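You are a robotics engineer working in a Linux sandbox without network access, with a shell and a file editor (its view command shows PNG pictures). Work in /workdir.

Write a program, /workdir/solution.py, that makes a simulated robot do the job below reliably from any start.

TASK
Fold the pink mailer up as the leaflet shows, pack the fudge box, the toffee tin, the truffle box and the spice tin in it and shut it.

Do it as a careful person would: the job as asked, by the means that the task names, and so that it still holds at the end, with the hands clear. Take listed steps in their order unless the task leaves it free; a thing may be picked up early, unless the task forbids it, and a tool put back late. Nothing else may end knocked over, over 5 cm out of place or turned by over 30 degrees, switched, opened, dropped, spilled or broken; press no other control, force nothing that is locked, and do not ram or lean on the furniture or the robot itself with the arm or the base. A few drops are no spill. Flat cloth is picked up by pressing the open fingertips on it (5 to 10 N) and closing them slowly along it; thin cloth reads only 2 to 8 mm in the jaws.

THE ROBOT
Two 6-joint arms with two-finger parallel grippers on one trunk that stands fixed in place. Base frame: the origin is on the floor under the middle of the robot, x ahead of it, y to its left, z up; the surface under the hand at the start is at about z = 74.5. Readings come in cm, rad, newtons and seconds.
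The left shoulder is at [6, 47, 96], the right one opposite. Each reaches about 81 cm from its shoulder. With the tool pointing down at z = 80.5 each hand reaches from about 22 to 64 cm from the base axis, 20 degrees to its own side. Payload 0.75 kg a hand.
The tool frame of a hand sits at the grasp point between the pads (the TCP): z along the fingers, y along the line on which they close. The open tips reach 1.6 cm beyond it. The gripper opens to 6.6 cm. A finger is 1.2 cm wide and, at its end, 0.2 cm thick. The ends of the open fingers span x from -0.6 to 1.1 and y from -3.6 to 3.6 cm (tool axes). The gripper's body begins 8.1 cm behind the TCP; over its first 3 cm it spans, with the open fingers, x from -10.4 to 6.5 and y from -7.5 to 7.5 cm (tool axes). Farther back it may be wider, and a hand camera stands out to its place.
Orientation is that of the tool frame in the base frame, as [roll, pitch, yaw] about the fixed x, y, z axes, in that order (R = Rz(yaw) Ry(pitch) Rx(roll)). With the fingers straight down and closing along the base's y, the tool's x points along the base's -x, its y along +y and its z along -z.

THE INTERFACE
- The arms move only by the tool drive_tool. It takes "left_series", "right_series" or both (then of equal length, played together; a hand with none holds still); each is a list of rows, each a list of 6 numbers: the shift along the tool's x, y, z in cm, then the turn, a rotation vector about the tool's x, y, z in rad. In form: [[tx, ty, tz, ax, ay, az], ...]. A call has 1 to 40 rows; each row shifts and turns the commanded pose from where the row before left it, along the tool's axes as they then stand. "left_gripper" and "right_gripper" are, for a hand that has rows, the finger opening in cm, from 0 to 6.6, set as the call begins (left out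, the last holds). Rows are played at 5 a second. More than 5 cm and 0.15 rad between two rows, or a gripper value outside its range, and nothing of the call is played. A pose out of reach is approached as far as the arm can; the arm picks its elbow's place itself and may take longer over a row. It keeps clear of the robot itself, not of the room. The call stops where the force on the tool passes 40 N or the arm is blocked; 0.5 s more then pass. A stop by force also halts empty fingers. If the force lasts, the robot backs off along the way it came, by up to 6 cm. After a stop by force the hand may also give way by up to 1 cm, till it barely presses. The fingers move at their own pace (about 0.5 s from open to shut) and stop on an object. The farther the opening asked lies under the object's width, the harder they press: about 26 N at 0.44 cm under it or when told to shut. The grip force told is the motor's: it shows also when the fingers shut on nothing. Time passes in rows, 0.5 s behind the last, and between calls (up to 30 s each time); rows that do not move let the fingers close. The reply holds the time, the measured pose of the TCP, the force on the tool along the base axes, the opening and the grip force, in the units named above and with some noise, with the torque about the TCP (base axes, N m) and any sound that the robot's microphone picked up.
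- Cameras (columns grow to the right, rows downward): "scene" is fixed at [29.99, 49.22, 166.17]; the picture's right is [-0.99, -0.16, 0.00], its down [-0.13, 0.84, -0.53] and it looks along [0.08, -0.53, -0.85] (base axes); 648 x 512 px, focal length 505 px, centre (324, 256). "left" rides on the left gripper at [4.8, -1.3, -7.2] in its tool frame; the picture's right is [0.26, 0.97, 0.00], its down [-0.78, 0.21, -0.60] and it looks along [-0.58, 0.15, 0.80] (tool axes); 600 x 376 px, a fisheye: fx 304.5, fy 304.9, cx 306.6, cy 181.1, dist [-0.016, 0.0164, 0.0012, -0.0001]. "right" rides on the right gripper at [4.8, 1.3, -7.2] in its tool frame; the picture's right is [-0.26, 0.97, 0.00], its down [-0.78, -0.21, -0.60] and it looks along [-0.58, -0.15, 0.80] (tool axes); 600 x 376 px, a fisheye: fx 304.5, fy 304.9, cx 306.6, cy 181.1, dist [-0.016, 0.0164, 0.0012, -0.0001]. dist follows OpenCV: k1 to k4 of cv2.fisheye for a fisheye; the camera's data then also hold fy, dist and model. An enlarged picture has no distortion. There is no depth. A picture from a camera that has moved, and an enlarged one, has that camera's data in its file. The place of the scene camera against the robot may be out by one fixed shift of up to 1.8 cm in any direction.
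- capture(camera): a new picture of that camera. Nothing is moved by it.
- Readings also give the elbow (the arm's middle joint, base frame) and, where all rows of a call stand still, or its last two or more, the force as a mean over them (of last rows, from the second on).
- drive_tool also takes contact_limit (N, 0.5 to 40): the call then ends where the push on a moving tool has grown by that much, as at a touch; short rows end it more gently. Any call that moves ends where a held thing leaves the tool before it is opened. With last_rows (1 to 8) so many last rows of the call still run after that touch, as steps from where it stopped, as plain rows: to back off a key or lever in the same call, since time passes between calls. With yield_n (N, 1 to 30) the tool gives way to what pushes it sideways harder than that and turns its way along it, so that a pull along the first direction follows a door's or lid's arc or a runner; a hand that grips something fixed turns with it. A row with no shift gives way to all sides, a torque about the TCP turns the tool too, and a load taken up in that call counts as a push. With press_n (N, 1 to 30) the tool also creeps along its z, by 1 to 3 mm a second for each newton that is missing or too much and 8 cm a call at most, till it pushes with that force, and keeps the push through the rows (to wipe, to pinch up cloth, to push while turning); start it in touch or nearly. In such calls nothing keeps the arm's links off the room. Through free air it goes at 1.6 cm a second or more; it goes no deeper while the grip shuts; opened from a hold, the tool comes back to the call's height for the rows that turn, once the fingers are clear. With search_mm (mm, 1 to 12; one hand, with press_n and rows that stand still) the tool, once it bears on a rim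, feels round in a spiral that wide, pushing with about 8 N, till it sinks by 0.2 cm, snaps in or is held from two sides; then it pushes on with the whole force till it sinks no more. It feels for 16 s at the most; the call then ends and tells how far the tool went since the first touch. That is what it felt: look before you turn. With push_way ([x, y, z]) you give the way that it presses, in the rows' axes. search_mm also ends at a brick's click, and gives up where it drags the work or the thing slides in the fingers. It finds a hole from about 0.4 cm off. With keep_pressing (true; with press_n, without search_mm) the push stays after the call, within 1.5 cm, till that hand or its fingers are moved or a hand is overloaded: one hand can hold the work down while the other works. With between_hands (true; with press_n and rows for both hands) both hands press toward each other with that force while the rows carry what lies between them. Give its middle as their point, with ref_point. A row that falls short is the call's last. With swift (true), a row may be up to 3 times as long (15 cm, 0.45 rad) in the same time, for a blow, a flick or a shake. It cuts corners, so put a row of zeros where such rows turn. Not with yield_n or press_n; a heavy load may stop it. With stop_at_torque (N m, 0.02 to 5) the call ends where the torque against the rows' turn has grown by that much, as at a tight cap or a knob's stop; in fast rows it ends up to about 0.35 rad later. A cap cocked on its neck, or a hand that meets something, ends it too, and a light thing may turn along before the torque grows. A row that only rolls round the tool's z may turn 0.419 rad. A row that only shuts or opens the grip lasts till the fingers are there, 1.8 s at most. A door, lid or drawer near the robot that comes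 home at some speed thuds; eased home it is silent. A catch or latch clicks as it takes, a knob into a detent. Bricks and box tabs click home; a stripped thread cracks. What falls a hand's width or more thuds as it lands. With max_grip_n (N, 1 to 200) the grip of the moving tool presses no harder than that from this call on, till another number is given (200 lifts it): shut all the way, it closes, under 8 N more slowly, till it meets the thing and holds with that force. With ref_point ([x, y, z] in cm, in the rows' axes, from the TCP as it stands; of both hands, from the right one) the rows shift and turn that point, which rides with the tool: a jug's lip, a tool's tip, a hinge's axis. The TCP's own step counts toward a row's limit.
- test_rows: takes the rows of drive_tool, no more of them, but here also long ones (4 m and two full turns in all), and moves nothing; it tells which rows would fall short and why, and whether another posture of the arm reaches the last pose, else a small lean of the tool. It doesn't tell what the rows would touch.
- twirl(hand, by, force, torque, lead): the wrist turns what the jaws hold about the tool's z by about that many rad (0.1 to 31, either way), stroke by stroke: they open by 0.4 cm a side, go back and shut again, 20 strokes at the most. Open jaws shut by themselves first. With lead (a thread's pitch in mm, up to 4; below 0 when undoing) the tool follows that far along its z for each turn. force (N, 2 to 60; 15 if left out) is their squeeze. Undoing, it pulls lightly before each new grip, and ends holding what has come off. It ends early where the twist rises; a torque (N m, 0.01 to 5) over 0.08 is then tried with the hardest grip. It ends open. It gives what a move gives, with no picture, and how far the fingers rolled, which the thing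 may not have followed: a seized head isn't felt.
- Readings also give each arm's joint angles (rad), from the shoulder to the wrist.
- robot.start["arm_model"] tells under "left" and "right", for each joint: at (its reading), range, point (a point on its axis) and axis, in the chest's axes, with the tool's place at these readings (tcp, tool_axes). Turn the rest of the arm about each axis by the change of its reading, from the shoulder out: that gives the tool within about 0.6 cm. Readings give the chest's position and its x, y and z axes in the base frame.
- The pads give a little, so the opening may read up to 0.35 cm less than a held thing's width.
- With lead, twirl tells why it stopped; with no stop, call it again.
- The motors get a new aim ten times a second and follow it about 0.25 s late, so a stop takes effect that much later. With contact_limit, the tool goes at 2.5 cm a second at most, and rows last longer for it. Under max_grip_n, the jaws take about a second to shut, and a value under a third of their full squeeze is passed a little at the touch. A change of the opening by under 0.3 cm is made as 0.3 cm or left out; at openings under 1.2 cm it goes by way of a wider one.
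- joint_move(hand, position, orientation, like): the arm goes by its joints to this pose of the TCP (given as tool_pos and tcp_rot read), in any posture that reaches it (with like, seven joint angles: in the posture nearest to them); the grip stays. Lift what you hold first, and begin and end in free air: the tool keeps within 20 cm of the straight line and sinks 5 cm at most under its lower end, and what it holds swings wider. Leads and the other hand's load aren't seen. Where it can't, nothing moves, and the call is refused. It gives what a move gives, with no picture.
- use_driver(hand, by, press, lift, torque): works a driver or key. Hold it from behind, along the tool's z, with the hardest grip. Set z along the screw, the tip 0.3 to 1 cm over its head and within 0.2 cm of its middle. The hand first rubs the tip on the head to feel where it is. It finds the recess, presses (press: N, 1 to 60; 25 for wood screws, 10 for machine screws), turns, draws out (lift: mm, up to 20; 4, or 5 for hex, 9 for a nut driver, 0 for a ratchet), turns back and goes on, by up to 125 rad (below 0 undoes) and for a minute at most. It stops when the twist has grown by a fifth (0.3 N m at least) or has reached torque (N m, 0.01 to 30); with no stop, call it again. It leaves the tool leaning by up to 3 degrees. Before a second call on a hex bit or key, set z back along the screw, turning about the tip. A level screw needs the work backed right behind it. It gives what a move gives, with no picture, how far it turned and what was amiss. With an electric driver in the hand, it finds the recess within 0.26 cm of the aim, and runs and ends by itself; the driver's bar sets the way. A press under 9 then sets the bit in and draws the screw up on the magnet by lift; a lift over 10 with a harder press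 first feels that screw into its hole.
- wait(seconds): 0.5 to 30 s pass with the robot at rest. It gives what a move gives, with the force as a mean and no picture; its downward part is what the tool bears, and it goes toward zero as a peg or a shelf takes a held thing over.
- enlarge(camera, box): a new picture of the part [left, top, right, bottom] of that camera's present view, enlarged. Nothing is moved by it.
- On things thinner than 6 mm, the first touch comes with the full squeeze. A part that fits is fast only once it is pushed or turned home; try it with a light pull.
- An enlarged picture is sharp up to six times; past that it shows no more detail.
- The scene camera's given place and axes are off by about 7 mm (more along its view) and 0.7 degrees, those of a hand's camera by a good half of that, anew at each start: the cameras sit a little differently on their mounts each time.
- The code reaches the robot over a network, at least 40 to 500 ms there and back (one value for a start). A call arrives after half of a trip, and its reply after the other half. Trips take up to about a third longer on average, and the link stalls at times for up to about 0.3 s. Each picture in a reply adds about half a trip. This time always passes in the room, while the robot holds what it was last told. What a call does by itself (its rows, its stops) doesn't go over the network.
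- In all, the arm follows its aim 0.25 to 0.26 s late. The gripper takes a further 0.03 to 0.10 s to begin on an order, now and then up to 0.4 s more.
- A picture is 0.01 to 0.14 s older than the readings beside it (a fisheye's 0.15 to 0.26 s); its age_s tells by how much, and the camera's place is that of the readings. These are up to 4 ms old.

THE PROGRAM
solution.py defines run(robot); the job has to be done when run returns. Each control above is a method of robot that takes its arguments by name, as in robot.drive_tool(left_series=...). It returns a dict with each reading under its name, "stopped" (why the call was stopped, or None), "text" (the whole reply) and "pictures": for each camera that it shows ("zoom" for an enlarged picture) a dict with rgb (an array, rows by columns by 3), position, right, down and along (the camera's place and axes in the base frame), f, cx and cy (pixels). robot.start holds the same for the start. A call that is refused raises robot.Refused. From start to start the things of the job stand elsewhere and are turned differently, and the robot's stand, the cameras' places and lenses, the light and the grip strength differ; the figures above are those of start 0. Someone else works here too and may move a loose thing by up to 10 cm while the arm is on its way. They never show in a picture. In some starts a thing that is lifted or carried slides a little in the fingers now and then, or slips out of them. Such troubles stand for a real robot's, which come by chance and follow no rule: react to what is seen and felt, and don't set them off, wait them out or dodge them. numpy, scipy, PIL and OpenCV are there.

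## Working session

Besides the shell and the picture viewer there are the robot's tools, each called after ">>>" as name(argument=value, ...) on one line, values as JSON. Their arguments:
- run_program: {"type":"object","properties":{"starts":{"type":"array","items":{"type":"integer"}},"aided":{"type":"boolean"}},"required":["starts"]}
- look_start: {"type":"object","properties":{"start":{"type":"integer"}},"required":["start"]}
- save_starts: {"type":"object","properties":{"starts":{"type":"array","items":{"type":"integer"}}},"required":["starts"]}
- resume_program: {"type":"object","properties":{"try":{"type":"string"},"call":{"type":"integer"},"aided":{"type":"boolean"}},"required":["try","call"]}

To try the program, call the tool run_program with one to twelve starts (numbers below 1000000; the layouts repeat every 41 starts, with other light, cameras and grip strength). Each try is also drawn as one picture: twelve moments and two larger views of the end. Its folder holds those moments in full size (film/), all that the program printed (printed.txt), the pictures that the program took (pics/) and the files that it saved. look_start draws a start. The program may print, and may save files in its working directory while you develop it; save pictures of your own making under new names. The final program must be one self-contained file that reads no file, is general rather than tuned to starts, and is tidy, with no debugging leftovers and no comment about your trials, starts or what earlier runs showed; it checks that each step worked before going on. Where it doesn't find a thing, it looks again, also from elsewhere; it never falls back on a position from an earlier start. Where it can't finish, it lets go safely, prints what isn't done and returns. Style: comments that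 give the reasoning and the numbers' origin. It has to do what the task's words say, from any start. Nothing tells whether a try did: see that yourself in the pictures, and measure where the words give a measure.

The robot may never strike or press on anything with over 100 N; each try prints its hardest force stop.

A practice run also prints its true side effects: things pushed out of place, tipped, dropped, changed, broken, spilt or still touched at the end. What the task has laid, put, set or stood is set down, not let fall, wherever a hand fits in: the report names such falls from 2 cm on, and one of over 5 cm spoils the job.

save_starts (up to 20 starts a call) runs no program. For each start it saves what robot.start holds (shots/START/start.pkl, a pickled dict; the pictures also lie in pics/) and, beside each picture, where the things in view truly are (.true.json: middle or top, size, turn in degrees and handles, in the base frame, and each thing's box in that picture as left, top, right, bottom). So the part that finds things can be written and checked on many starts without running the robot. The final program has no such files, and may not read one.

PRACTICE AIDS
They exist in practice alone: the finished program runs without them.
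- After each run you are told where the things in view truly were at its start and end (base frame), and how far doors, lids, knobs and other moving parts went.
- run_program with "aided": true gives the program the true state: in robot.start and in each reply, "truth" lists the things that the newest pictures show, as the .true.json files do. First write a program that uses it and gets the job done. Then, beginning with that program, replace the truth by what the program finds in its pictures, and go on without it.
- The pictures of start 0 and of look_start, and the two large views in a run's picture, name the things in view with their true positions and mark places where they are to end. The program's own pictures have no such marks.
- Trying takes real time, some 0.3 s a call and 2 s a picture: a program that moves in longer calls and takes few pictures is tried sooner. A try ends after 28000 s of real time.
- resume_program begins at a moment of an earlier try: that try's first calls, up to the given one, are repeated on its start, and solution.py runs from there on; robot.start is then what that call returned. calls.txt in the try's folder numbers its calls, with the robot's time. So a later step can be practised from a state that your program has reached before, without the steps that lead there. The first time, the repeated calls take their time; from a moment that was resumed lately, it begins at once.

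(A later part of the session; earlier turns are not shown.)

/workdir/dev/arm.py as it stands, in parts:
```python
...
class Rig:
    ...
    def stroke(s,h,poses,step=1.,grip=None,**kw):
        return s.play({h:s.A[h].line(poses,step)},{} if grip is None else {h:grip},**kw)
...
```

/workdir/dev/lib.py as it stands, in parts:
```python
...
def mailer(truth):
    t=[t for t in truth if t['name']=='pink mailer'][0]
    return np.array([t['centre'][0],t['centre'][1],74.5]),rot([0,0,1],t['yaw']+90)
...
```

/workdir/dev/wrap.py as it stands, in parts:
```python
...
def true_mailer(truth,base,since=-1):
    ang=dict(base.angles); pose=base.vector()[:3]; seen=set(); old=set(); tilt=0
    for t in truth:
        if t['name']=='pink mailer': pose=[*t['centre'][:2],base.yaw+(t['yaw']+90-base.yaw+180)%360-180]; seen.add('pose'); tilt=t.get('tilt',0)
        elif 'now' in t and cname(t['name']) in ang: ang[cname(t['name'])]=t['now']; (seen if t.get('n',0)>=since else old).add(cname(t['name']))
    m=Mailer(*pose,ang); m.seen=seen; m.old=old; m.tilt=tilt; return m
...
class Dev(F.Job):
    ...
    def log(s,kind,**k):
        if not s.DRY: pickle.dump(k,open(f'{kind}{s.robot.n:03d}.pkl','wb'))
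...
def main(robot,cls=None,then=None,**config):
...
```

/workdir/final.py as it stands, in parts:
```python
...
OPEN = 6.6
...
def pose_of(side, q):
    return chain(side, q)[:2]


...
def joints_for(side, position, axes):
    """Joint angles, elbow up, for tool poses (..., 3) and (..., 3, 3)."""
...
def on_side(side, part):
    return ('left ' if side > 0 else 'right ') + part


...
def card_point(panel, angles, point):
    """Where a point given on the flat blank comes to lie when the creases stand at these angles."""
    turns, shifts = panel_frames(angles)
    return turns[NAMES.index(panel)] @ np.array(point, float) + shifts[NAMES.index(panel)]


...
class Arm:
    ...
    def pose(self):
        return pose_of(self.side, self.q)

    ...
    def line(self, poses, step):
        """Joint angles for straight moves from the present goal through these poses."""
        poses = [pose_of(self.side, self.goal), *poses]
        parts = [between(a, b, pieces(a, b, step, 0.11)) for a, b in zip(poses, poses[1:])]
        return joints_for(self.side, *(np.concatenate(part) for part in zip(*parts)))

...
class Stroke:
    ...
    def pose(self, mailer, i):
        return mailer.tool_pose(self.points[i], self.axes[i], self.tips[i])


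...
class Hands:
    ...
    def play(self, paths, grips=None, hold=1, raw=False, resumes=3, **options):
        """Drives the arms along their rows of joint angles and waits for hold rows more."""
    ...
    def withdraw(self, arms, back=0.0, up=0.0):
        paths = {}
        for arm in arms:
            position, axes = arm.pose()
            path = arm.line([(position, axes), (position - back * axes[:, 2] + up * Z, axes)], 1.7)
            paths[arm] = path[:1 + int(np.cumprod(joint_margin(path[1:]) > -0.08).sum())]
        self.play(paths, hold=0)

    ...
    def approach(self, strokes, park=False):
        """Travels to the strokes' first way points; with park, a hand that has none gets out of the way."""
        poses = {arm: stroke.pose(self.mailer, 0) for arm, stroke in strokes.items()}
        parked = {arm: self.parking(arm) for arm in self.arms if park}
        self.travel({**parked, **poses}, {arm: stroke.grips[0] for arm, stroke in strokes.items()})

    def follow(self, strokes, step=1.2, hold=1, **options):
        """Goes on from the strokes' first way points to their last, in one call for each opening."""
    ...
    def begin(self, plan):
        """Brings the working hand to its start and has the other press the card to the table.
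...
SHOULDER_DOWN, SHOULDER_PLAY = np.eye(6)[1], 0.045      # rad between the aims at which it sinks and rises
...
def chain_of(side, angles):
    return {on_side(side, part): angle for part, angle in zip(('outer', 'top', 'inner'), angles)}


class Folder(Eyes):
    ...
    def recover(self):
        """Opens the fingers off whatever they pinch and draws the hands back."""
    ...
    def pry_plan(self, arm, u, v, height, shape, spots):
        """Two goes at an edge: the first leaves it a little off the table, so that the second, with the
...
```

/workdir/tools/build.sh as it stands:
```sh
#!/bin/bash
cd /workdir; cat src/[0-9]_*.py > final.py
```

View /workdir/pics/a.png

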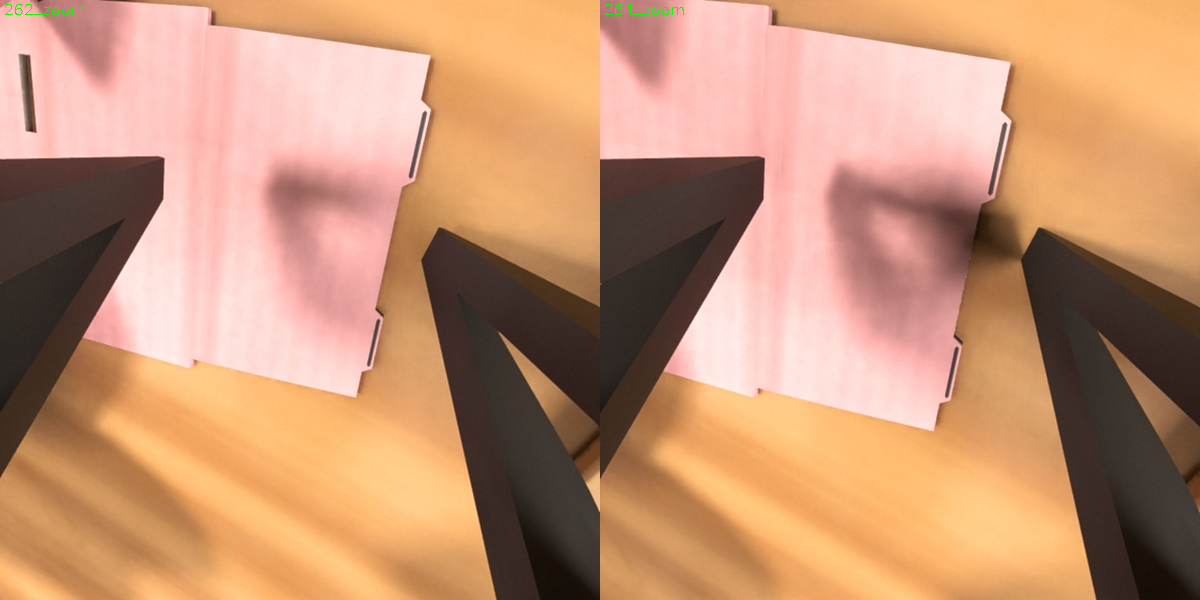

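```bash
cd /workdir
cat > dev/pry2.py <<'EOF'
from wrap import *
from final import *
def lift_edge(self,arm,stroke,span,height,over=.55,pre=.004,inw=1.1,grip=4.5,pre2=.004,keep=True):
    out=self.mailer.axes@(arm.side*Y); S=SHOULDER_DOWN; log=[]
    def corner(q,g=None):
        p,R=pose_of(arm.side,q); t=stroke.tips[0].copy()
        if g is not None: t[1]=np.sign(t[1])*(g/2+.06)
        return (p+R@t-self.mailer.origin)@self.mailer.axes
    def note(tag):
        c=corner(arm.q,arm.opening); T=true_mailer(self.robot.truth,self.mailer); log.append(f"{tag} {abs(c[1])-abs(stroke.points[1][1])+.7:.2f},{c[2]:.2f} g{arm.opening:.1f} F{arm.force:.0f}")
    self.follow({arm:stroke},1); note('air')
    lead=arm.commanded-arm.measured
    sinking=(corner(arm.q)[2]-corner(arm.q+1e-3*S)[2])/1e-3
    self.play({arm:arm.commanded+arm.errors[:6]+np.outer(np.linspace(.25,1,4),S)*(corner(arm.q)[2]+over)/sinking},raw=True); note('touch')
    position,axes=arm.pose(); slack=lead[1]
    inward=np.linspace(arm.q,joints_for(arm.side,position-inw*out,axes),4)
    self.play({arm:inward+(lead if keep else slack*S)+pre*S},{arm:1.6},hold=3,raw=True,max_grip_n=grip); note('in')
    lead=(arm.commanded-arm.measured)*(1-S)
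    self.play({arm:[arm.q+lead+(slack+pre2)*S]},hold=0,raw=True); note('set')
    lead=(arm.commanded-arm.measured)*(1-S)+(slack-SHOULDER_PLAY)*S
    (position,axes),rise=arm.pose(),np.linspace(0,height,int(height/.35)+1)[:,None]
    arc=joints_for(arm.side,position+1.15*rise*Z-(span-np.sqrt(span**2-rise**2))*out,axes)
    self.play({arm:np.r_[[arm.q+.015*S],arc]+lead},hold=0,raw=True); note('up')
    self.robot.capture(camera=arm.name); T=true_mailer(self.robot.truth,self.mailer); log.append('RIM %.1f'%card_point(on_side(arm.side,'inner'),T.angles,(0,21.35*arm.side,0))[2])
    position,axes=arm.pose()
    self.play({arm:arm.line([(position+1.5*(out+Z),axes)],1)},{arm:OPEN},hold=0,max_grip_n=200)
    print('   ',' | '.join(log))
def trial(job,arm,variants,height=2.2):
    for kw in variants:
        kw=dict(kw); job.attempt=kw.pop('style',0); print(arm.name,job.attempt,kw)
        try:
            plan=job.pry_plan(arm,0,21.35,5,chain_of(arm.side,(20,10,10)),[(0,-3),(0,0),(0,3)])
            if kw is not None and getattr(job,'held',None) is not arm: job.begin(plan); job.held=arm
            else: job.approach({arm:plan.stroke})
            lift_edge(job,arm,plan.stroke[:2],9,height,**kw)
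        except Setback as e: print('   ',str(e)[:60]); job.recover(); job.held=None
    job.withdraw(job.arms,up=4); job.held=None
EOF
tools/build.sh; cat > solution.py <<'EOF'
import sys; sys.path.insert(0,'/workdir/dev')
for m in ('final','wrap','pry2'): sys.modules.pop(m,None)
from pry2 import *
def then(job):
    V=[dict(),dict(pre=0),dict(pre=.008,pre2=.007),dict(keep=False,pre=.01,pre2=.007,over=.9),dict(inw=.6),dict(style=1),dict(style=2),dict(grip=6),dict(inw=1.5,pre=.002)]
    trial(job,job.left,V); trial(job,job.right,V[:4])
def run(robot): main(robot,then=then,TRUTH=True)
EOF
```

```text
(no output)
```

>>> resume_program(try="125_start12", call=213, aided=true)

```text
start 12: the program ran to its end; ended at 721 s after 114 calls; force stops 2, the hardest at 40 N; side effects: none; picture: runs/129_start12/film.png
truly, at the start (base frame, cm): pink mailer middle [26.0, 0.0, 74.6], turned -89.0 degrees; fudge box middle [28.1, 47.3, 76.3], turned -178.0 degrees; pink mailer inside top [26.4, 0.0, 74.8], turned -89.0 degrees; toffee tin middle [27.8, 38.3, 76.3], turned 171.0 degrees; truffle box middle [35.9, -30.6, 76.3], turned 111.0 degrees; spice tin middle [27.3, -33.3, 76.3], turned 100.0 degrees; pink mailer right back ear middle [34.6, -11.3, 74.6], turned to 0.0 degrees (shut 90.0, open 0.0); pink mailer right outer wall middle [26.2, -12.3, 74.6], turned to -0.0 degrees (shut 90.0, open 0.0); pink mailer right lid wing middle [43.2, -10.0, 74.6], turned to 0.0 degrees (shut 90.0, open 0.0); pink mailer right wall top middle [26.3, -15.5, 74.6], turned to 0.0 degrees (shut 90.0, open 0.0); pink mailer back wall middle [34.5, 0.2, 74.6], turned to -0.0 degrees (shut 90.0, open 0.0); pink mailer right inner wall middle [26.4, -18.7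, 74.6], turned to 0.0 degrees (shut 90.0, open 0.0); pink mailer lid middle [42.9, 0.4, 74.6], turned to -0.0 degrees (shut 90.0, open 0.0); pink mailer right front ear middle [17.8, -11.7, 74.6], turned to -0.0 degrees (shut 90.0, open 0.0); pink mailer front wall middle [17.4, -0.2, 74.6], turned to 0.0 degrees (shut 90.0, open 0.0); pink mailer tuck flap middle [50.9, 0.6, 74.6], turned to -0.0 degrees (shut 90.0, open 0.0)
truly, at the end (base frame, cm): pink mailer middle [34.4, 3.6, 74.6], turned -76.0 degrees; pink mailer inside top [34.8, 3.7, 74.8], turned -76.0 degrees; toffee tin middle [27.8, 38.3, 76.3], turned 171.0 degrees; truffle box middle [35.9, -30.6, 76.3], turned 111.0 degrees; spice tin middle [27.3, -33.3, 76.3], turned 100.0 degrees; pink mailer left back ear middle [38.2, 14.4, 78.3], turned to 79.1 degrees (shut 90.0, open 0.0); pink mailer left front ear middle [25.7, 11.3, 78.2], turned to 76.5 degrees (shut 90.0, open 0.0); pink mailer left outer wall middle [31.4, 15.5, 74.7], turned to 0.7 degrees (shut 90.0, open 0.0); pink mailer back wall middle [42.1, 5.6, 76.4], turned to 38.1 degrees (shut 90.0, open 0.0); pink mailer front wall middle [26.7, 1.6, 76.3], turned to 35.3 degrees (shut 90.0, open 0.0); pink mailer right inner wall middle [39.0, -14.5, 74.7], turned to 0.1 degrees (shut 90.0, open 0.0); pink mailer right wall top middle [38.3, -11.4, 74.7], turned to -0.1 degrees (shut 90.0, open 0.0); pink mailer left wall top middle [30.5, 18.6, 74.7], turned to -1.1 degrees (shut 90.0, open 0.0); pink mailer right outer wall middle [37.4, -8.2, 74.7], turned to 0.0 degrees (shut 90.0, open 0.0); pink mailer right back ear middle [42.8, -3.7, 78.3], turned to 85.3 degrees (shut 90.0, open 0.0); pink mailer right front ear middle [30.4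, -7.1, 78.3], turned to 81.5 degrees (shut 90.0, open 0.0)
truly, parts that move: pink mailer right back ear turns from 90 (shut) to 0 (open) degrees: 0 at the start, 0 to 85.5 on the way, 85.3 at the end; pink mailer right outer wall turns from 90 (shut) to 0 (open) degrees: -0 at the start, -0 to 0.2 on the way, 0 at the end; pink mailer right lid wing turns from 90 (shut) to 0 (open) degrees: 0 at the start, -3.6 to 0 on the way, -3.6 at the end; pink mailer right wall top turns from 90 (shut) to 0 (open) degrees: 0 at the start, -0.1 to 0 on the way, -0.1 at the end; pink mailer back wall turns from 90 (shut) to 0 (open) degrees: -0 at the start, -0 to 38.1 on the way, 38.1 at the end; pink mailer right inner wall turns from 90 (shut) to 0 (open) degrees: 0 at the start, 0 to 0.1 on the way, 0.1 at the end; pink mailer lid turns from 90 (shut) to 0 (open) degrees: -0 at the start, -0 to 6.5 on the way, 6.5 at the end; pink mailer right front ear turns from 90 (shut) to 0 (open) degrees: -0 at the start, -0 to 81.7 on the way, 81.5 at the end
resumed 213 0.006 raise_sides [34.3,4.5,14] front=36 back=37 lid=8 LB=81 LF=78 RB=86 RF=82 RW=-3
left 0 {}
    air 0.48,0.99 g6.6 F11 | touch 0.93,-0.18 g6.6 F19 | in 0.35,-0.19 g5.8 F35 | set -0.39,-0.19 g5.4 F16 | up -0.95,2.56 g4.9 F11 | RIM 2.8
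left 0 {'pre': 0}
    air 0.50,0.77 g6.6 F10 | touch 0.78,-0.20 g6.6 F12 | in -0.47,-0.14 g5.2 F20 | set -0.46,-0.14 g5.2 F19 | up -1.15,2.78 g4.9 F11 | RIM 2.9
left 0 {'pre': 0.008, 'pre2': 0.007}
   NOTE 235 ['stopped in row 6 (left hand): the force on the tool passed its limit at 40 N (the readings are from ']
    stopped in row 6 (left hand): the force on the tool passed i
left 0 {'keep': False, 'pre': 0.01, 'pre2': 0.007, 'over': 0.9}
   NOTE 245 ['stopped in row 6 (left hand): the force on the tool passed its limit at 40 N (the readings are from ']
    stopped in row 6 (left hand): the force on the tool passed i
left 0 {'inw': 0.6}
    air 0.74,0.59 g6.6 F7 | touch 1.03,-0.18 g6.6 F16 | in -0.48,-0.08 g4.1 F9 | set -0.55,-0.17 g3.5 F13 | up -1.07,2.54 g3.0 F9 | RIM 2.8
left 1 {}
    air 0.66,0.54 g6.6 F11 | touch 0.87,-0.22 g6.5 F13 | in -0.57,-0.21 g4.7 F18 | set -0.58,-0.21 g4.7 F16 | up -1.13,2.62 g4.4 F10 | RIM 2.9
left 2 {}
    air 0.77,0.71 g6.6 F9 | touch 1.00,-0.19 g6.6 F17 | in 0.07,-0.20 g5.8 F28 | set 0.03,-0.20 g5.8 F25 | up -1.15,2.61 g4.5 F13 | RIM 2.8
left 0 {'grip': 6}
    air 0.76,0.58 g6.6 F12 | touch 1.06,-0.19 g6.6 F16 | in -0.69,-0.16 g4.4 F15 | set -0.70,-0.19 g4.1 F17 | up -1.52,2.81 g3.1 F12 | RIM 3.0
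left 0 {'inw': 1.5, 'pre': 0.002}
    air 0.80,0.63 g6.6 F11 | touch 1.04,-0.18 g6.6 F17 | in -0.77,-0.18 g5.0 F19 | set -0.77,-0.21 g5.0 F21 | up -2.21,3.11 g3.8 F8 | RIM 0.1
right 0 {}
    air 0.31,1.05 g6.6 F15 | touch 0.32,0.35 g6.5 F17 | in -1.99,0.47 g3.9 F15 | set -2.84,0.76 g2.1 F6 | up -3.34,3.42 g1.5 F8 | RIM -0.0
right 0 {'pre': 0}
    air 0.39,0.98 g6.6 F16 | touch 0.38,0.36 g6.6 F16 | in -2.17,0.80 g3.6 F15 | set -3.08,1.01 g1.8 F4 | up -3.31,3.39 g1.5 F9 | RIM -0.0
right 0 {'pre': 0.008, 'pre2': 0.007}
    air 0.37,1.03 g6.6 F14 | touch 0.36,0.35 g6.5 F19 | in -2.37,0.51 g3.1 F13 | set -3.02,0.40 g1.6 F11 | up -3.19,2.73 g1.6 F8 | RIM -0.0
right 0 {'keep': False, 'pre': 0.01, 'pre2': 0.007, 'over': 0.9}
    air 0.32,0.83 g6.6 F16 | touch 0.30,0.35 g6.6 F21 | in -1.75,0.44 g3.9 F17 | set -2.97,0.48 g1.9 F15 | up -3.37,3.10 g1.6 F7 | RIM -0.0
```

```bash
cd /workdir; wc -l src/*.py final.py; ls runs | tail -20
```

```text
   366 src/1_geometry.py
   252 src/2_vision.py
   111 src/3_items.py
   348 src/4_motion.py
   164 src/5_look.py
   432 src/6_fold.py
   225 src/7_close.py
  1898 final.py
  3796 total
111_start5
112_start5
113_start5
114_start5
115_start5
116_start5
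117_start5
118_start5
119_start5
120_start5
121_start5
122_start5
123_start5
124_start5
125_start12
125_start3
126_start5
127_start5
128_start12
129_start12
```

```bash
cd /workdir; cat src/1_geometry.py
```

```text
"""Folds the pink mailer, packs the two boxes and the two tins in it and shuts it.

The mailer is kept as a model of hinged panels that is fitted to the hand cameras' pictures after
every move. Each move is laid out in the mailer's own frame, checked in the pictures and done again
if it has not taken. Lengths are in cm, forces in N, joints in rad and all other angles in degrees.
"""
import itertools
import re
from collections import namedtuple

import cv2
import numpy as np
from scipy.ndimage import map_coordinates
from scipy.spatial import cKDTree
from scipy.spatial.transform import Rotation

X, Y, Z = np.eye(3)
TABLE = 74.5
SLAB_FACE, SLAB_BOTTOM, SLAB_TOP = 17.35, 76.0, 81.3    # the plate that the arms stand on
DOWN = np.diag([-1.0, 1.0, -1.0])                       # fingers down, closing along y
OPEN = 6.6


class Setback(Exception):
    """A move could not be carried through; the hands withdraw and it may be done again."""


class GiveUp(Exception):
    """The job cannot be finished."""


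# ---------------------------------------------------------------------------------- geometry

def unit(vector):
    return np.asarray(vector, float) / np.linalg.norm(vector)


def rot(axis, degrees):
    x, y, z = unit(axis)
    cross, angle = np.array([[0, -z, y], [z, 0, -x], [-y, x, 0]]), np.radians(degrees)
    return np.eye(3) + np.sin(angle) * cross + (1 - np.cos(angle)) * cross @ cross


def spin(axis, angle):
    """Rotations about the axis 0, 1 or 2 by an array of angles in rad."""
    out, i, j = np.zeros(np.shape(angle) + (3, 3)), (axis + 1) % 3, (axis + 2) % 3
    out[..., axis, axis] = 1
    out[..., i, i] = out[..., j, j] = np.cos(angle)
    out[..., j, i], out[..., i, j] = np.sin(angle), -np.sin(angle)
    return out


def rotvec(matrix):
    return Rotation.from_matrix(matrix).as_rotvec()


def matrix_of(vector):
    return Rotation.from_rotvec(vector).as_matrix()


def tool_axes(z, y):
    """Tool axes with the fingers along z, closing as nearly along y as may be."""
    z = unit(z)
    y = unit(y - z * (z @ y))
    return np.c_[np.cross(y, z), y, z]


def pieces(start, end, step, turn):
    """Number of equal pieces, none longer than step or turning more than turn, between two poses."""
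    length = np.linalg.norm(end[0] - start[0]) / step
    return max(1, int(np.ceil(max(length, np.linalg.norm(rotvec(start[1].T @ end[1])) / turn))))


def between(start, end, count):
    """Positions and axes of count poses that lead evenly from start to end."""
    share = np.arange(1, count + 1)[:, None] / count
    return start[0] + share * (end[0] - start[0]), start[1] @ matrix_of(share * rotvec(start[1].T @ end[1]))


def twists(axes, points=None):
    """Motions as rows (velocity of the origin, spin): shifts along the axes or turns about them."""
    axes = np.atleast_2d(axes)
    return np.c_[axes, 0 * axes] if points is None else np.c_[np.cross(points, axes), axes]


def edge_points(outline, step):
    """Points along a closed outline with the direction of their edge."""
    points, directions = [], []
    for a, b in zip(outline, np.roll(outline, -1, 0)):
        count = max(1, round(np.linalg.norm(b - a) / step))
        points += [a + (b - a) * (i + 0.5) / count for i in range(count)]
        directions += [unit(b - a)] * count
    return np.array(points), np.array(directions)


# -------------------------------------------------------------------------------------- arms

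# From the robot's arm model. The third of its seven joints stays at zero, which leaves six.
UPPER_ARM, ELBOW_BEND, FOREARM, WRIST_TO_TCP = 30.585, 0.196, 30.0, 19.98
JOINT_LOW = np.array([-3.05, -1.82, ELBOW_BEND + 0.15, -3.05, 0.12, -3.05])   # short of a straight elbow or wrist
JOINT_HIGH = np.array([3.05, 1.22, 3.11, 3.05, 2.2, 3.05])
JOINT_STIFFNESS = np.array([160, 200, 200, 50, 150, 8.0])   # N m per rad, measured by pressing on the table


def shoulder(side):
    return np.array([6.0, 47.0 * side, 96.0])


def chain(side, q):
    """Tool position, tool axes, elbow, wrist and the six joint axes at the joint angles q (..., 6)."""
    base = spin(2, q[..., 0])
    fore = base @ spin(1, q[..., 1] + q[..., 2])
    rolled = fore @ spin(2, q[..., 3])
    tool = rolled @ spin(1, q[..., 4]) @ spin(2, q[..., 5])
    elbow = shoulder(side) + UPPER_ARM * (base @ spin(1, q[..., 1] + ELBOW_BEND))[..., 2]
    wrist = elbow + FOREARM * fore[..., 2]
    axes = [base[..., 2], base[..., 1], base[..., 1], fore[..., 2], rolled[..., 1], tool[..., 2]]
    return wrist + WRIST_TO_TCP * tool[..., 2], tool, elbow, wrist, np.stack(axes, -2)


def pose_of(side, q):
    return chain(side, q)[:2]


def joint_twists(side, q):
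    _, _, elbow, wrist, axes = chain(side, q)
    return twists(axes, np.array([shoulder(side), shoulder(side), elbow, wrist, wrist, wrist]))


def joints_for(side, position, axes):
    """Joint angles, elbow up, for tool poses (..., 3) and (..., 3, 3)."""
    reach = position - WRIST_TO_TCP * axes[..., 2] - shoulder(side)
    out, bearing = np.hypot(reach[..., 0], reach[..., 1]), np.arctan2(reach[..., 1], reach[..., 0])
    cosine = (out ** 2 + reach[..., 2] ** 2 - UPPER_ARM ** 2 - FOREARM ** 2) / (2 * UPPER_ARM * FOREARM)
    elbow = np.arccos(np.clip(cosine, -1, 1))
    upper = np.arctan2(out, reach[..., 2]) - np.arctan2(FOREARM * np.sin(elbow), UPPER_ARM + FOREARM * np.cos(elbow))
    wrist = np.swapaxes(spin(2, bearing) @ spin(1, upper + elbow), -1, -2) @ axes
    return np.stack([bearing, upper - ELBOW_BEND, elbow + ELBOW_BEND, np.arctan2(wrist[..., 1, 2], wrist[..., 0, 2]),
                     np.arccos(np.clip(wrist[..., 2, 2], -1, 1)), np.arctan2(wrist[..., 2, 1], -wrist[..., 2, 0])], -1)


def joint_margin(q):
    return np.minimum(q - JOINT_LOW, JOINT_HIGH - q).min(-1)


def loaded(side, q, force, point):
    """Aims at which the soft joints, held at q (n, 6), press with the tool point with these forces."""
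    def place(angles):
        position, axes = pose_of(side, angles)
        return position + axes @ point

    metres_per_rad = (place(q[:, None] + 1e-5 * np.eye(6)) - place(q)[:, None]) * 1e3
    return q + (metres_per_rad * np.broadcast_to(force, (len(q), 3))[:, None]).sum(2) / JOINT_STIFFNESS


def tip(finger=0, opening=0.0):
    """Tool point at the end of the finger on the +y (1) or -y (-1) side, or of both when shut."""
    return np.array([0.25, finger * (opening / 2 + 0.06), 1.6])


def lean(side, tilt, bearing=90, roll=0):
    """Tool axes for a hand that leans by tilt: to the given side at bearing 90, toward -x at 0."""
    return rot(Z, side * (90 - bearing)) @ rot(X, -side * tilt) @ DOWN @ rot(Z, side * roll)


def hand_balls(side, opening):
    """The hand as balls (x, y, z, radius) in tool axes; the sizes are read off its pictures."""
    finger = ((1.2, (0.2,), 0.35, 0.45), (2.4, (-0.45, 0.6), 0.7, 0.55), (3.6, (-0.9, 0.8), 1.0, 0.7),
              (5.0, (-1.4, 1.0), 1.35, 0.9), (6.8, (-2, 0, 1.6), 1.7, 1.05), (8.3, (-1, 1), 1.7, 1.1))
    fingers = [(x, sign * (opening / 2 + y), 1.6 - back, radius)
               for sign in (1, -1) for back, xs, y, radius in finger for x in xs]
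    rail = [(x, y, -8.7, 1.6) for x in (-0.8, 0.8) for y in np.linspace(-6.4, 6.4, 7)]
    bracket = [(-9.3, -0.8, -11.3, 2.3), (-9.3, 0.8, -11.3, 2.3), (-7.6, 0, -12.7, 2.5), (-4.5, 0, -12.2, 1.6)]
    camera = [(5.3, -1.3 * side, -8, 1.5), (3.3, -side, -9, 1.2)]
    return np.array(fingers + rail + bracket + camera + [(0, 0, -12, 3.3), (0, 0, -16, 3.3), (0, 0, -20, 3.6)])


def arm_balls(side, q, opening):
    """Centres (n, balls, 3) and radii of the balls of hand and forearm at the joint angles q (n, 6)."""
    position, axes, elbow, wrist, _ = chain(side, q)
    hand = hand_balls(side, opening)
    forearm = wrist[:, None] + np.linspace(0.15, 1, 6)[:, None] * (elbow - wrist)[:, None]
    centres = position[:, None] + hand[:, :3] @ np.swapaxes(axes, 1, 2)
    return np.concatenate([centres, forearm], 1), np.r_[hand[:, 3], np.full(6, 4.0)]


def ball_gap(centres, radii, others, other_radii):
    """Least gap between each of n sets of balls (n, a, 3) and the set others (b, 3)."""
    middle = others.mean(0)
    a, b = (centres - middle).astype(np.float32), (others - middle).astype(np.float32)
    distance = np.sqrt(np.maximum((a ** 2).sum(-1)[..., None] + (b ** 2).sum(-1) - 2 * a @ b.T, 0))
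    return ((distance - other_radii).min(-1) - radii).min(-1)


# ------------------------------------------------------------------------------- the mailer

# The flat blank, measured in pictures from above. Its frame lies in the middle of the floor's
# underside: u toward the lid, v to the left, w up. A panel has a parent, a point of its crease,
# the direction in which it extends from the crease, and an outline; it folds upward.
CARD = 0.3
HALF_DEPTH, WALL_HEIGHT, LID_LENGTH = 5.65, 5.85, 10.92
LID_ROOT = HALF_DEPTH + WALL_HEIGHT
FLAP_ROOT = LID_ROOT + LID_LENGTH


def on_side(side, part):
    return ('left ' if side > 0 else 'right ') + part


def cut_blank():
    def mirrored(outline):
        return [(u, -v) for u, v in outline[::-1]]

    ear = [(6.0, 9.0), (11.27, 9.0), (11.09, 11.77), (9.69, 14.23), (6.4, 14.23), (6.0, 13.83)]
    middle = {
        'floor': (None, 0, 0, [(5.65, 9.3), (-5.65, 9.3)]),
        'front': ('floor', -HALF_DEPTH, -1, [(-5.65, 9), (-11.48, 9), (-11.48, 1.05), (-10.74, 0.74), (-10.43, 0.01)]),
        'back': ('floor', HALF_DEPTH, 1, [(11.5, 9.0), (5.65, 9.0)]),
        'lid': ('back', LID_ROOT, 1, [(22.42, 8.15), (11.5, 8.15)]),
        'flap': ('lid', FLAP_ROOT, 1, [(27.65, 5.6), (27.48, 6.4), (27, 7.1), (26.3, 7.57), (25.5, 7.73), (22.42, 7.73)])}
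    lateral = {
        'outer': ('floor', 9.3, [(-5.65, 9.3), (5.65, 9.3), (5.82, 9.9), (5.82, 15.1), (-5.82, 15.1), (-5.82, 9.9)]),
        'top': ('outer', 15.1, [(-5.4, 15.1), (5.4, 15.1), (5.37, 15.8), (-5.37, 15.8)]),
        'inner': ('top', 15.8, [(-5.37, 15.8), (5.37, 15.8), (5.08, 21.35), (-5.08, 21.35)]),
        'back ear': ('back', 9.0, ear),
        'front ear': ('front', 9.0, [(-u, v) for u, v in ear[::-1]]),
        'wing': ('lid', 8.15, [(11.75, 8.15), (21.75, 8.15), (20.08, 13.05), (16.4, 13.05), (15.0, 12.25),
                               (13.8, 11.4), (12.9, 10.57), (12.25, 9.75), (11.85, 8.93)])}
    panels = {name: (parent, u * X, way * X, np.array(half + mirrored(half)))
              for name, (parent, u, way, half) in middle.items()}
    for side, (name, (parent, v, outline)) in itertools.product((1, -1), lateral.items()):
        panels[on_side(side, name)] = (on_side(side, parent) if parent in lateral else parent, side * v * Y, side * Y,
                                       np.array(outline if side > 0 else mirrored(outline)))
    return panels


PANELS = cut_blank()
NAMES = list(PANELS)
CREASES = NAMES[1:]
PARENT = [NAMES.index(PANELS[name][0] or name) for name in NAMES]
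CREASE_POINT = np.array([PANELS[name][1] + CARD / 2 * Z for name in NAMES])
CREASE_AXIS = np.array([np.cross(PANELS[name][2], Z) for name in NAMES])
PANEL_BOX = np.array([[PANELS[name][3].min(0), PANELS[name][3].max(0)] for name in NAMES])
SLOTS = [np.array([(1.8, 8.42), (4.16, 8.42), (4.16, 8.89), (1.8, 8.89)]) * (a, b) for a in (1, -1) for b in (1, -1)]


def ancestry():
    """[i, j] tells whether the panel i turns with the crease of the panel j."""
    moves = np.eye(len(NAMES), dtype=bool)
    for i, parent in enumerate(PARENT):
        moves[i] |= moves[parent]
    return moves


def blank_chart():
    """The number of the panel (-1 for none) under each square millimetre of the flat blank."""
    chart = np.full((600, 600), -1, np.int32)
    for i, name in enumerate(NAMES):
        cv2.fillPoly(chart, [np.round(PANELS[name][3][:, ::-1] * 10 + 300).astype(np.int32)], i)
    return chart


MOVES_WITH, CHART = ancestry(), blank_chart()


def panel_at(points):
    cells = np.clip(np.nan_to_num(points[..., :2]) * 10 + 300.5, 0, 599).astype(int)
    return CHART[cells[..., 0], cells[..., 1]]


def blank_edges():
    """Samples of all outlines: panel, point, direction, outward direction, and crease (0 if cut)."""
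    columns = []
    loops = [(i, PANELS[name][3], 1) for i, name in enumerate(NAMES)] + [(0, slot, -1) for slot in SLOTS]
    for i, outline, sense in loops:
        points, along = edge_points(outline, 0.5)
        outward = along[:, ::-1] * (1, -1) * sense * np.sign(cv2.contourArea(outline.astype(np.float32), True))
        beyond = panel_at(points + 0.15 * outward)
        joined = (np.take(PARENT, beyond) == i) | (beyond == PARENT[i])
        crease = np.where((beyond >= 0) & joined & (sense > 0), np.maximum(beyond, i), 0)
        tabs = (np.abs(points[:, 1]) > 21.3) & (np.abs(np.abs(points[:, 0]) - 3) < 1.1)
        columns.append([part[~tabs] for part in (np.full(len(points), i), points, along, outward, crease)])
    return [np.concatenate(part) for part in zip(*columns)]


def blank_outlines():
    """Corners of all panels with points between them (a fisheye bends lines): panel, point, starts."""
    outlines = [np.concatenate([np.linspace(a, b, int(np.linalg.norm(b - a) / 3) + 1, endpoint=False)
                                for a, b in zip(PANELS[name][3], np.roll(PANELS[name][3], -1, 0))]) for name in NAMES]
    counts = [len(outline) for outline in outlines]
    return np.repeat(np.arange(len(NAMES)), counts), np.concatenate(outlines), np.cumsum(counts)[:-1]


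EDGE_PANEL, EDGE_POINT, EDGE_ALONG, EDGE_OUT, EDGE_CREASE = blank_edges()
OUTLINE_PANEL, OUTLINE_POINT, OUTLINE_STARTS = blank_outlines()
Edges = namedtuple('Edges', 'panel points pixels normals bare weights')     # bare: no card lies behind it


def panel_frames(angles):
    """Axes and origins that take each panel from the flat blank to its place in the mailer's frame."""
    turns = matrix_of(CREASE_AXIS * np.radians([angles.get(name, 0.0) for name in NAMES])[:, None])
    shifts = CREASE_POINT - np.einsum('kij,kj->ki', turns, CREASE_POINT)
    for i in range(1, len(NAMES)):
        shifts[i] = shifts[PARENT[i]] + turns[PARENT[i]] @ shifts[i]
        turns[i] = turns[PARENT[i]] @ turns[i]
    return turns, shifts


def card_point(panel, angles, point):
    """Where a point given on the flat blank comes to lie when the creases stand at these angles."""
    turns, shifts = panel_frames(angles)
    return turns[NAMES.index(panel)] @ np.array(point, float) + shifts[NAMES.index(panel)]


class Mailer:
    """Place, heading and crease angles of the mailer."""

    def __init__(self, x, y, yaw, angles=()):
        self.origin, self.yaw, self.axes = np.array([x, y, TABLE]), yaw, rot(Z, yaw)
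        self.angles = {**dict.fromkeys(CREASES, 0.0), **dict(angles)}

    def vector(self):
        return np.r_[self.origin[:2], self.yaw, [self.angles[name] for name in CREASES]]

    @staticmethod
    def from_vector(vector):
        return Mailer(*vector[:3], zip(CREASES, vector[3:]))

    def folded(self, angles):
        return Mailer(*self.origin[:2], self.yaw, {**self.angles, **angles})

    def frames(self):
        turns, shifts = panel_frames(self.angles)
        return self.axes @ turns, self.origin + shifts @ self.axes.T

    def twists(self):
        """The motion for a change of each number of the vector by one."""
        turns, shifts = self.frames()
        axes = np.einsum('kij,kj->ki', turns, CREASE_AXIS)[1:]
        points = (np.einsum('kij,kj->ki', turns, CREASE_POINT) + shifts)[1:]
        return np.r_[twists([X, Y]), np.radians(twists(np.r_[[Z], axes], np.r_[[self.origin], points]))]

    def to_base(self, points):
        return self.origin + np.asarray(points, float) @ self.axes.T

    def tool_pose(self, points, axes, tips):
        """Poses in the base frame that put the tool points tips at points of the mailer's frame."""
        return self.to_base(points - np.einsum('...ij,...j->...i', axes, tips)), self.axes @ axes

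    def rim(self):
        """Points along the panels' outlines, on their undersides."""
        turns, shifts = self.frames()
        return np.einsum('nij,nj->ni', turns[EDGE_PANEL, :, :2], EDGE_POINT) + shifts[EDGE_PANEL]

    def gap(self, points):
        """Distance of points from the nearest panel, each taken as its bounding rectangle."""
        least = np.full(points.shape[:-1], 99.0)
        for name, turn, shift, (low, high) in zip(NAMES, *self.frames(), PANEL_BOX):
            local = (points - shift) @ turn
            beside = np.maximum(np.maximum(low - local[..., :2], local[..., :2] - high), 0)
            if name.endswith('wing'):       # its rear corner is cut away
                beside[..., 0] = np.maximum(beside[..., 0], 0.7 * (np.abs(local[..., 1]) - local[..., 0] + 2.5))
            least = np.minimum(least, np.sqrt((beside ** 2).sum(-1) + (local[..., 2] - CARD / 2) ** 2) - CARD / 2)
        return least
```

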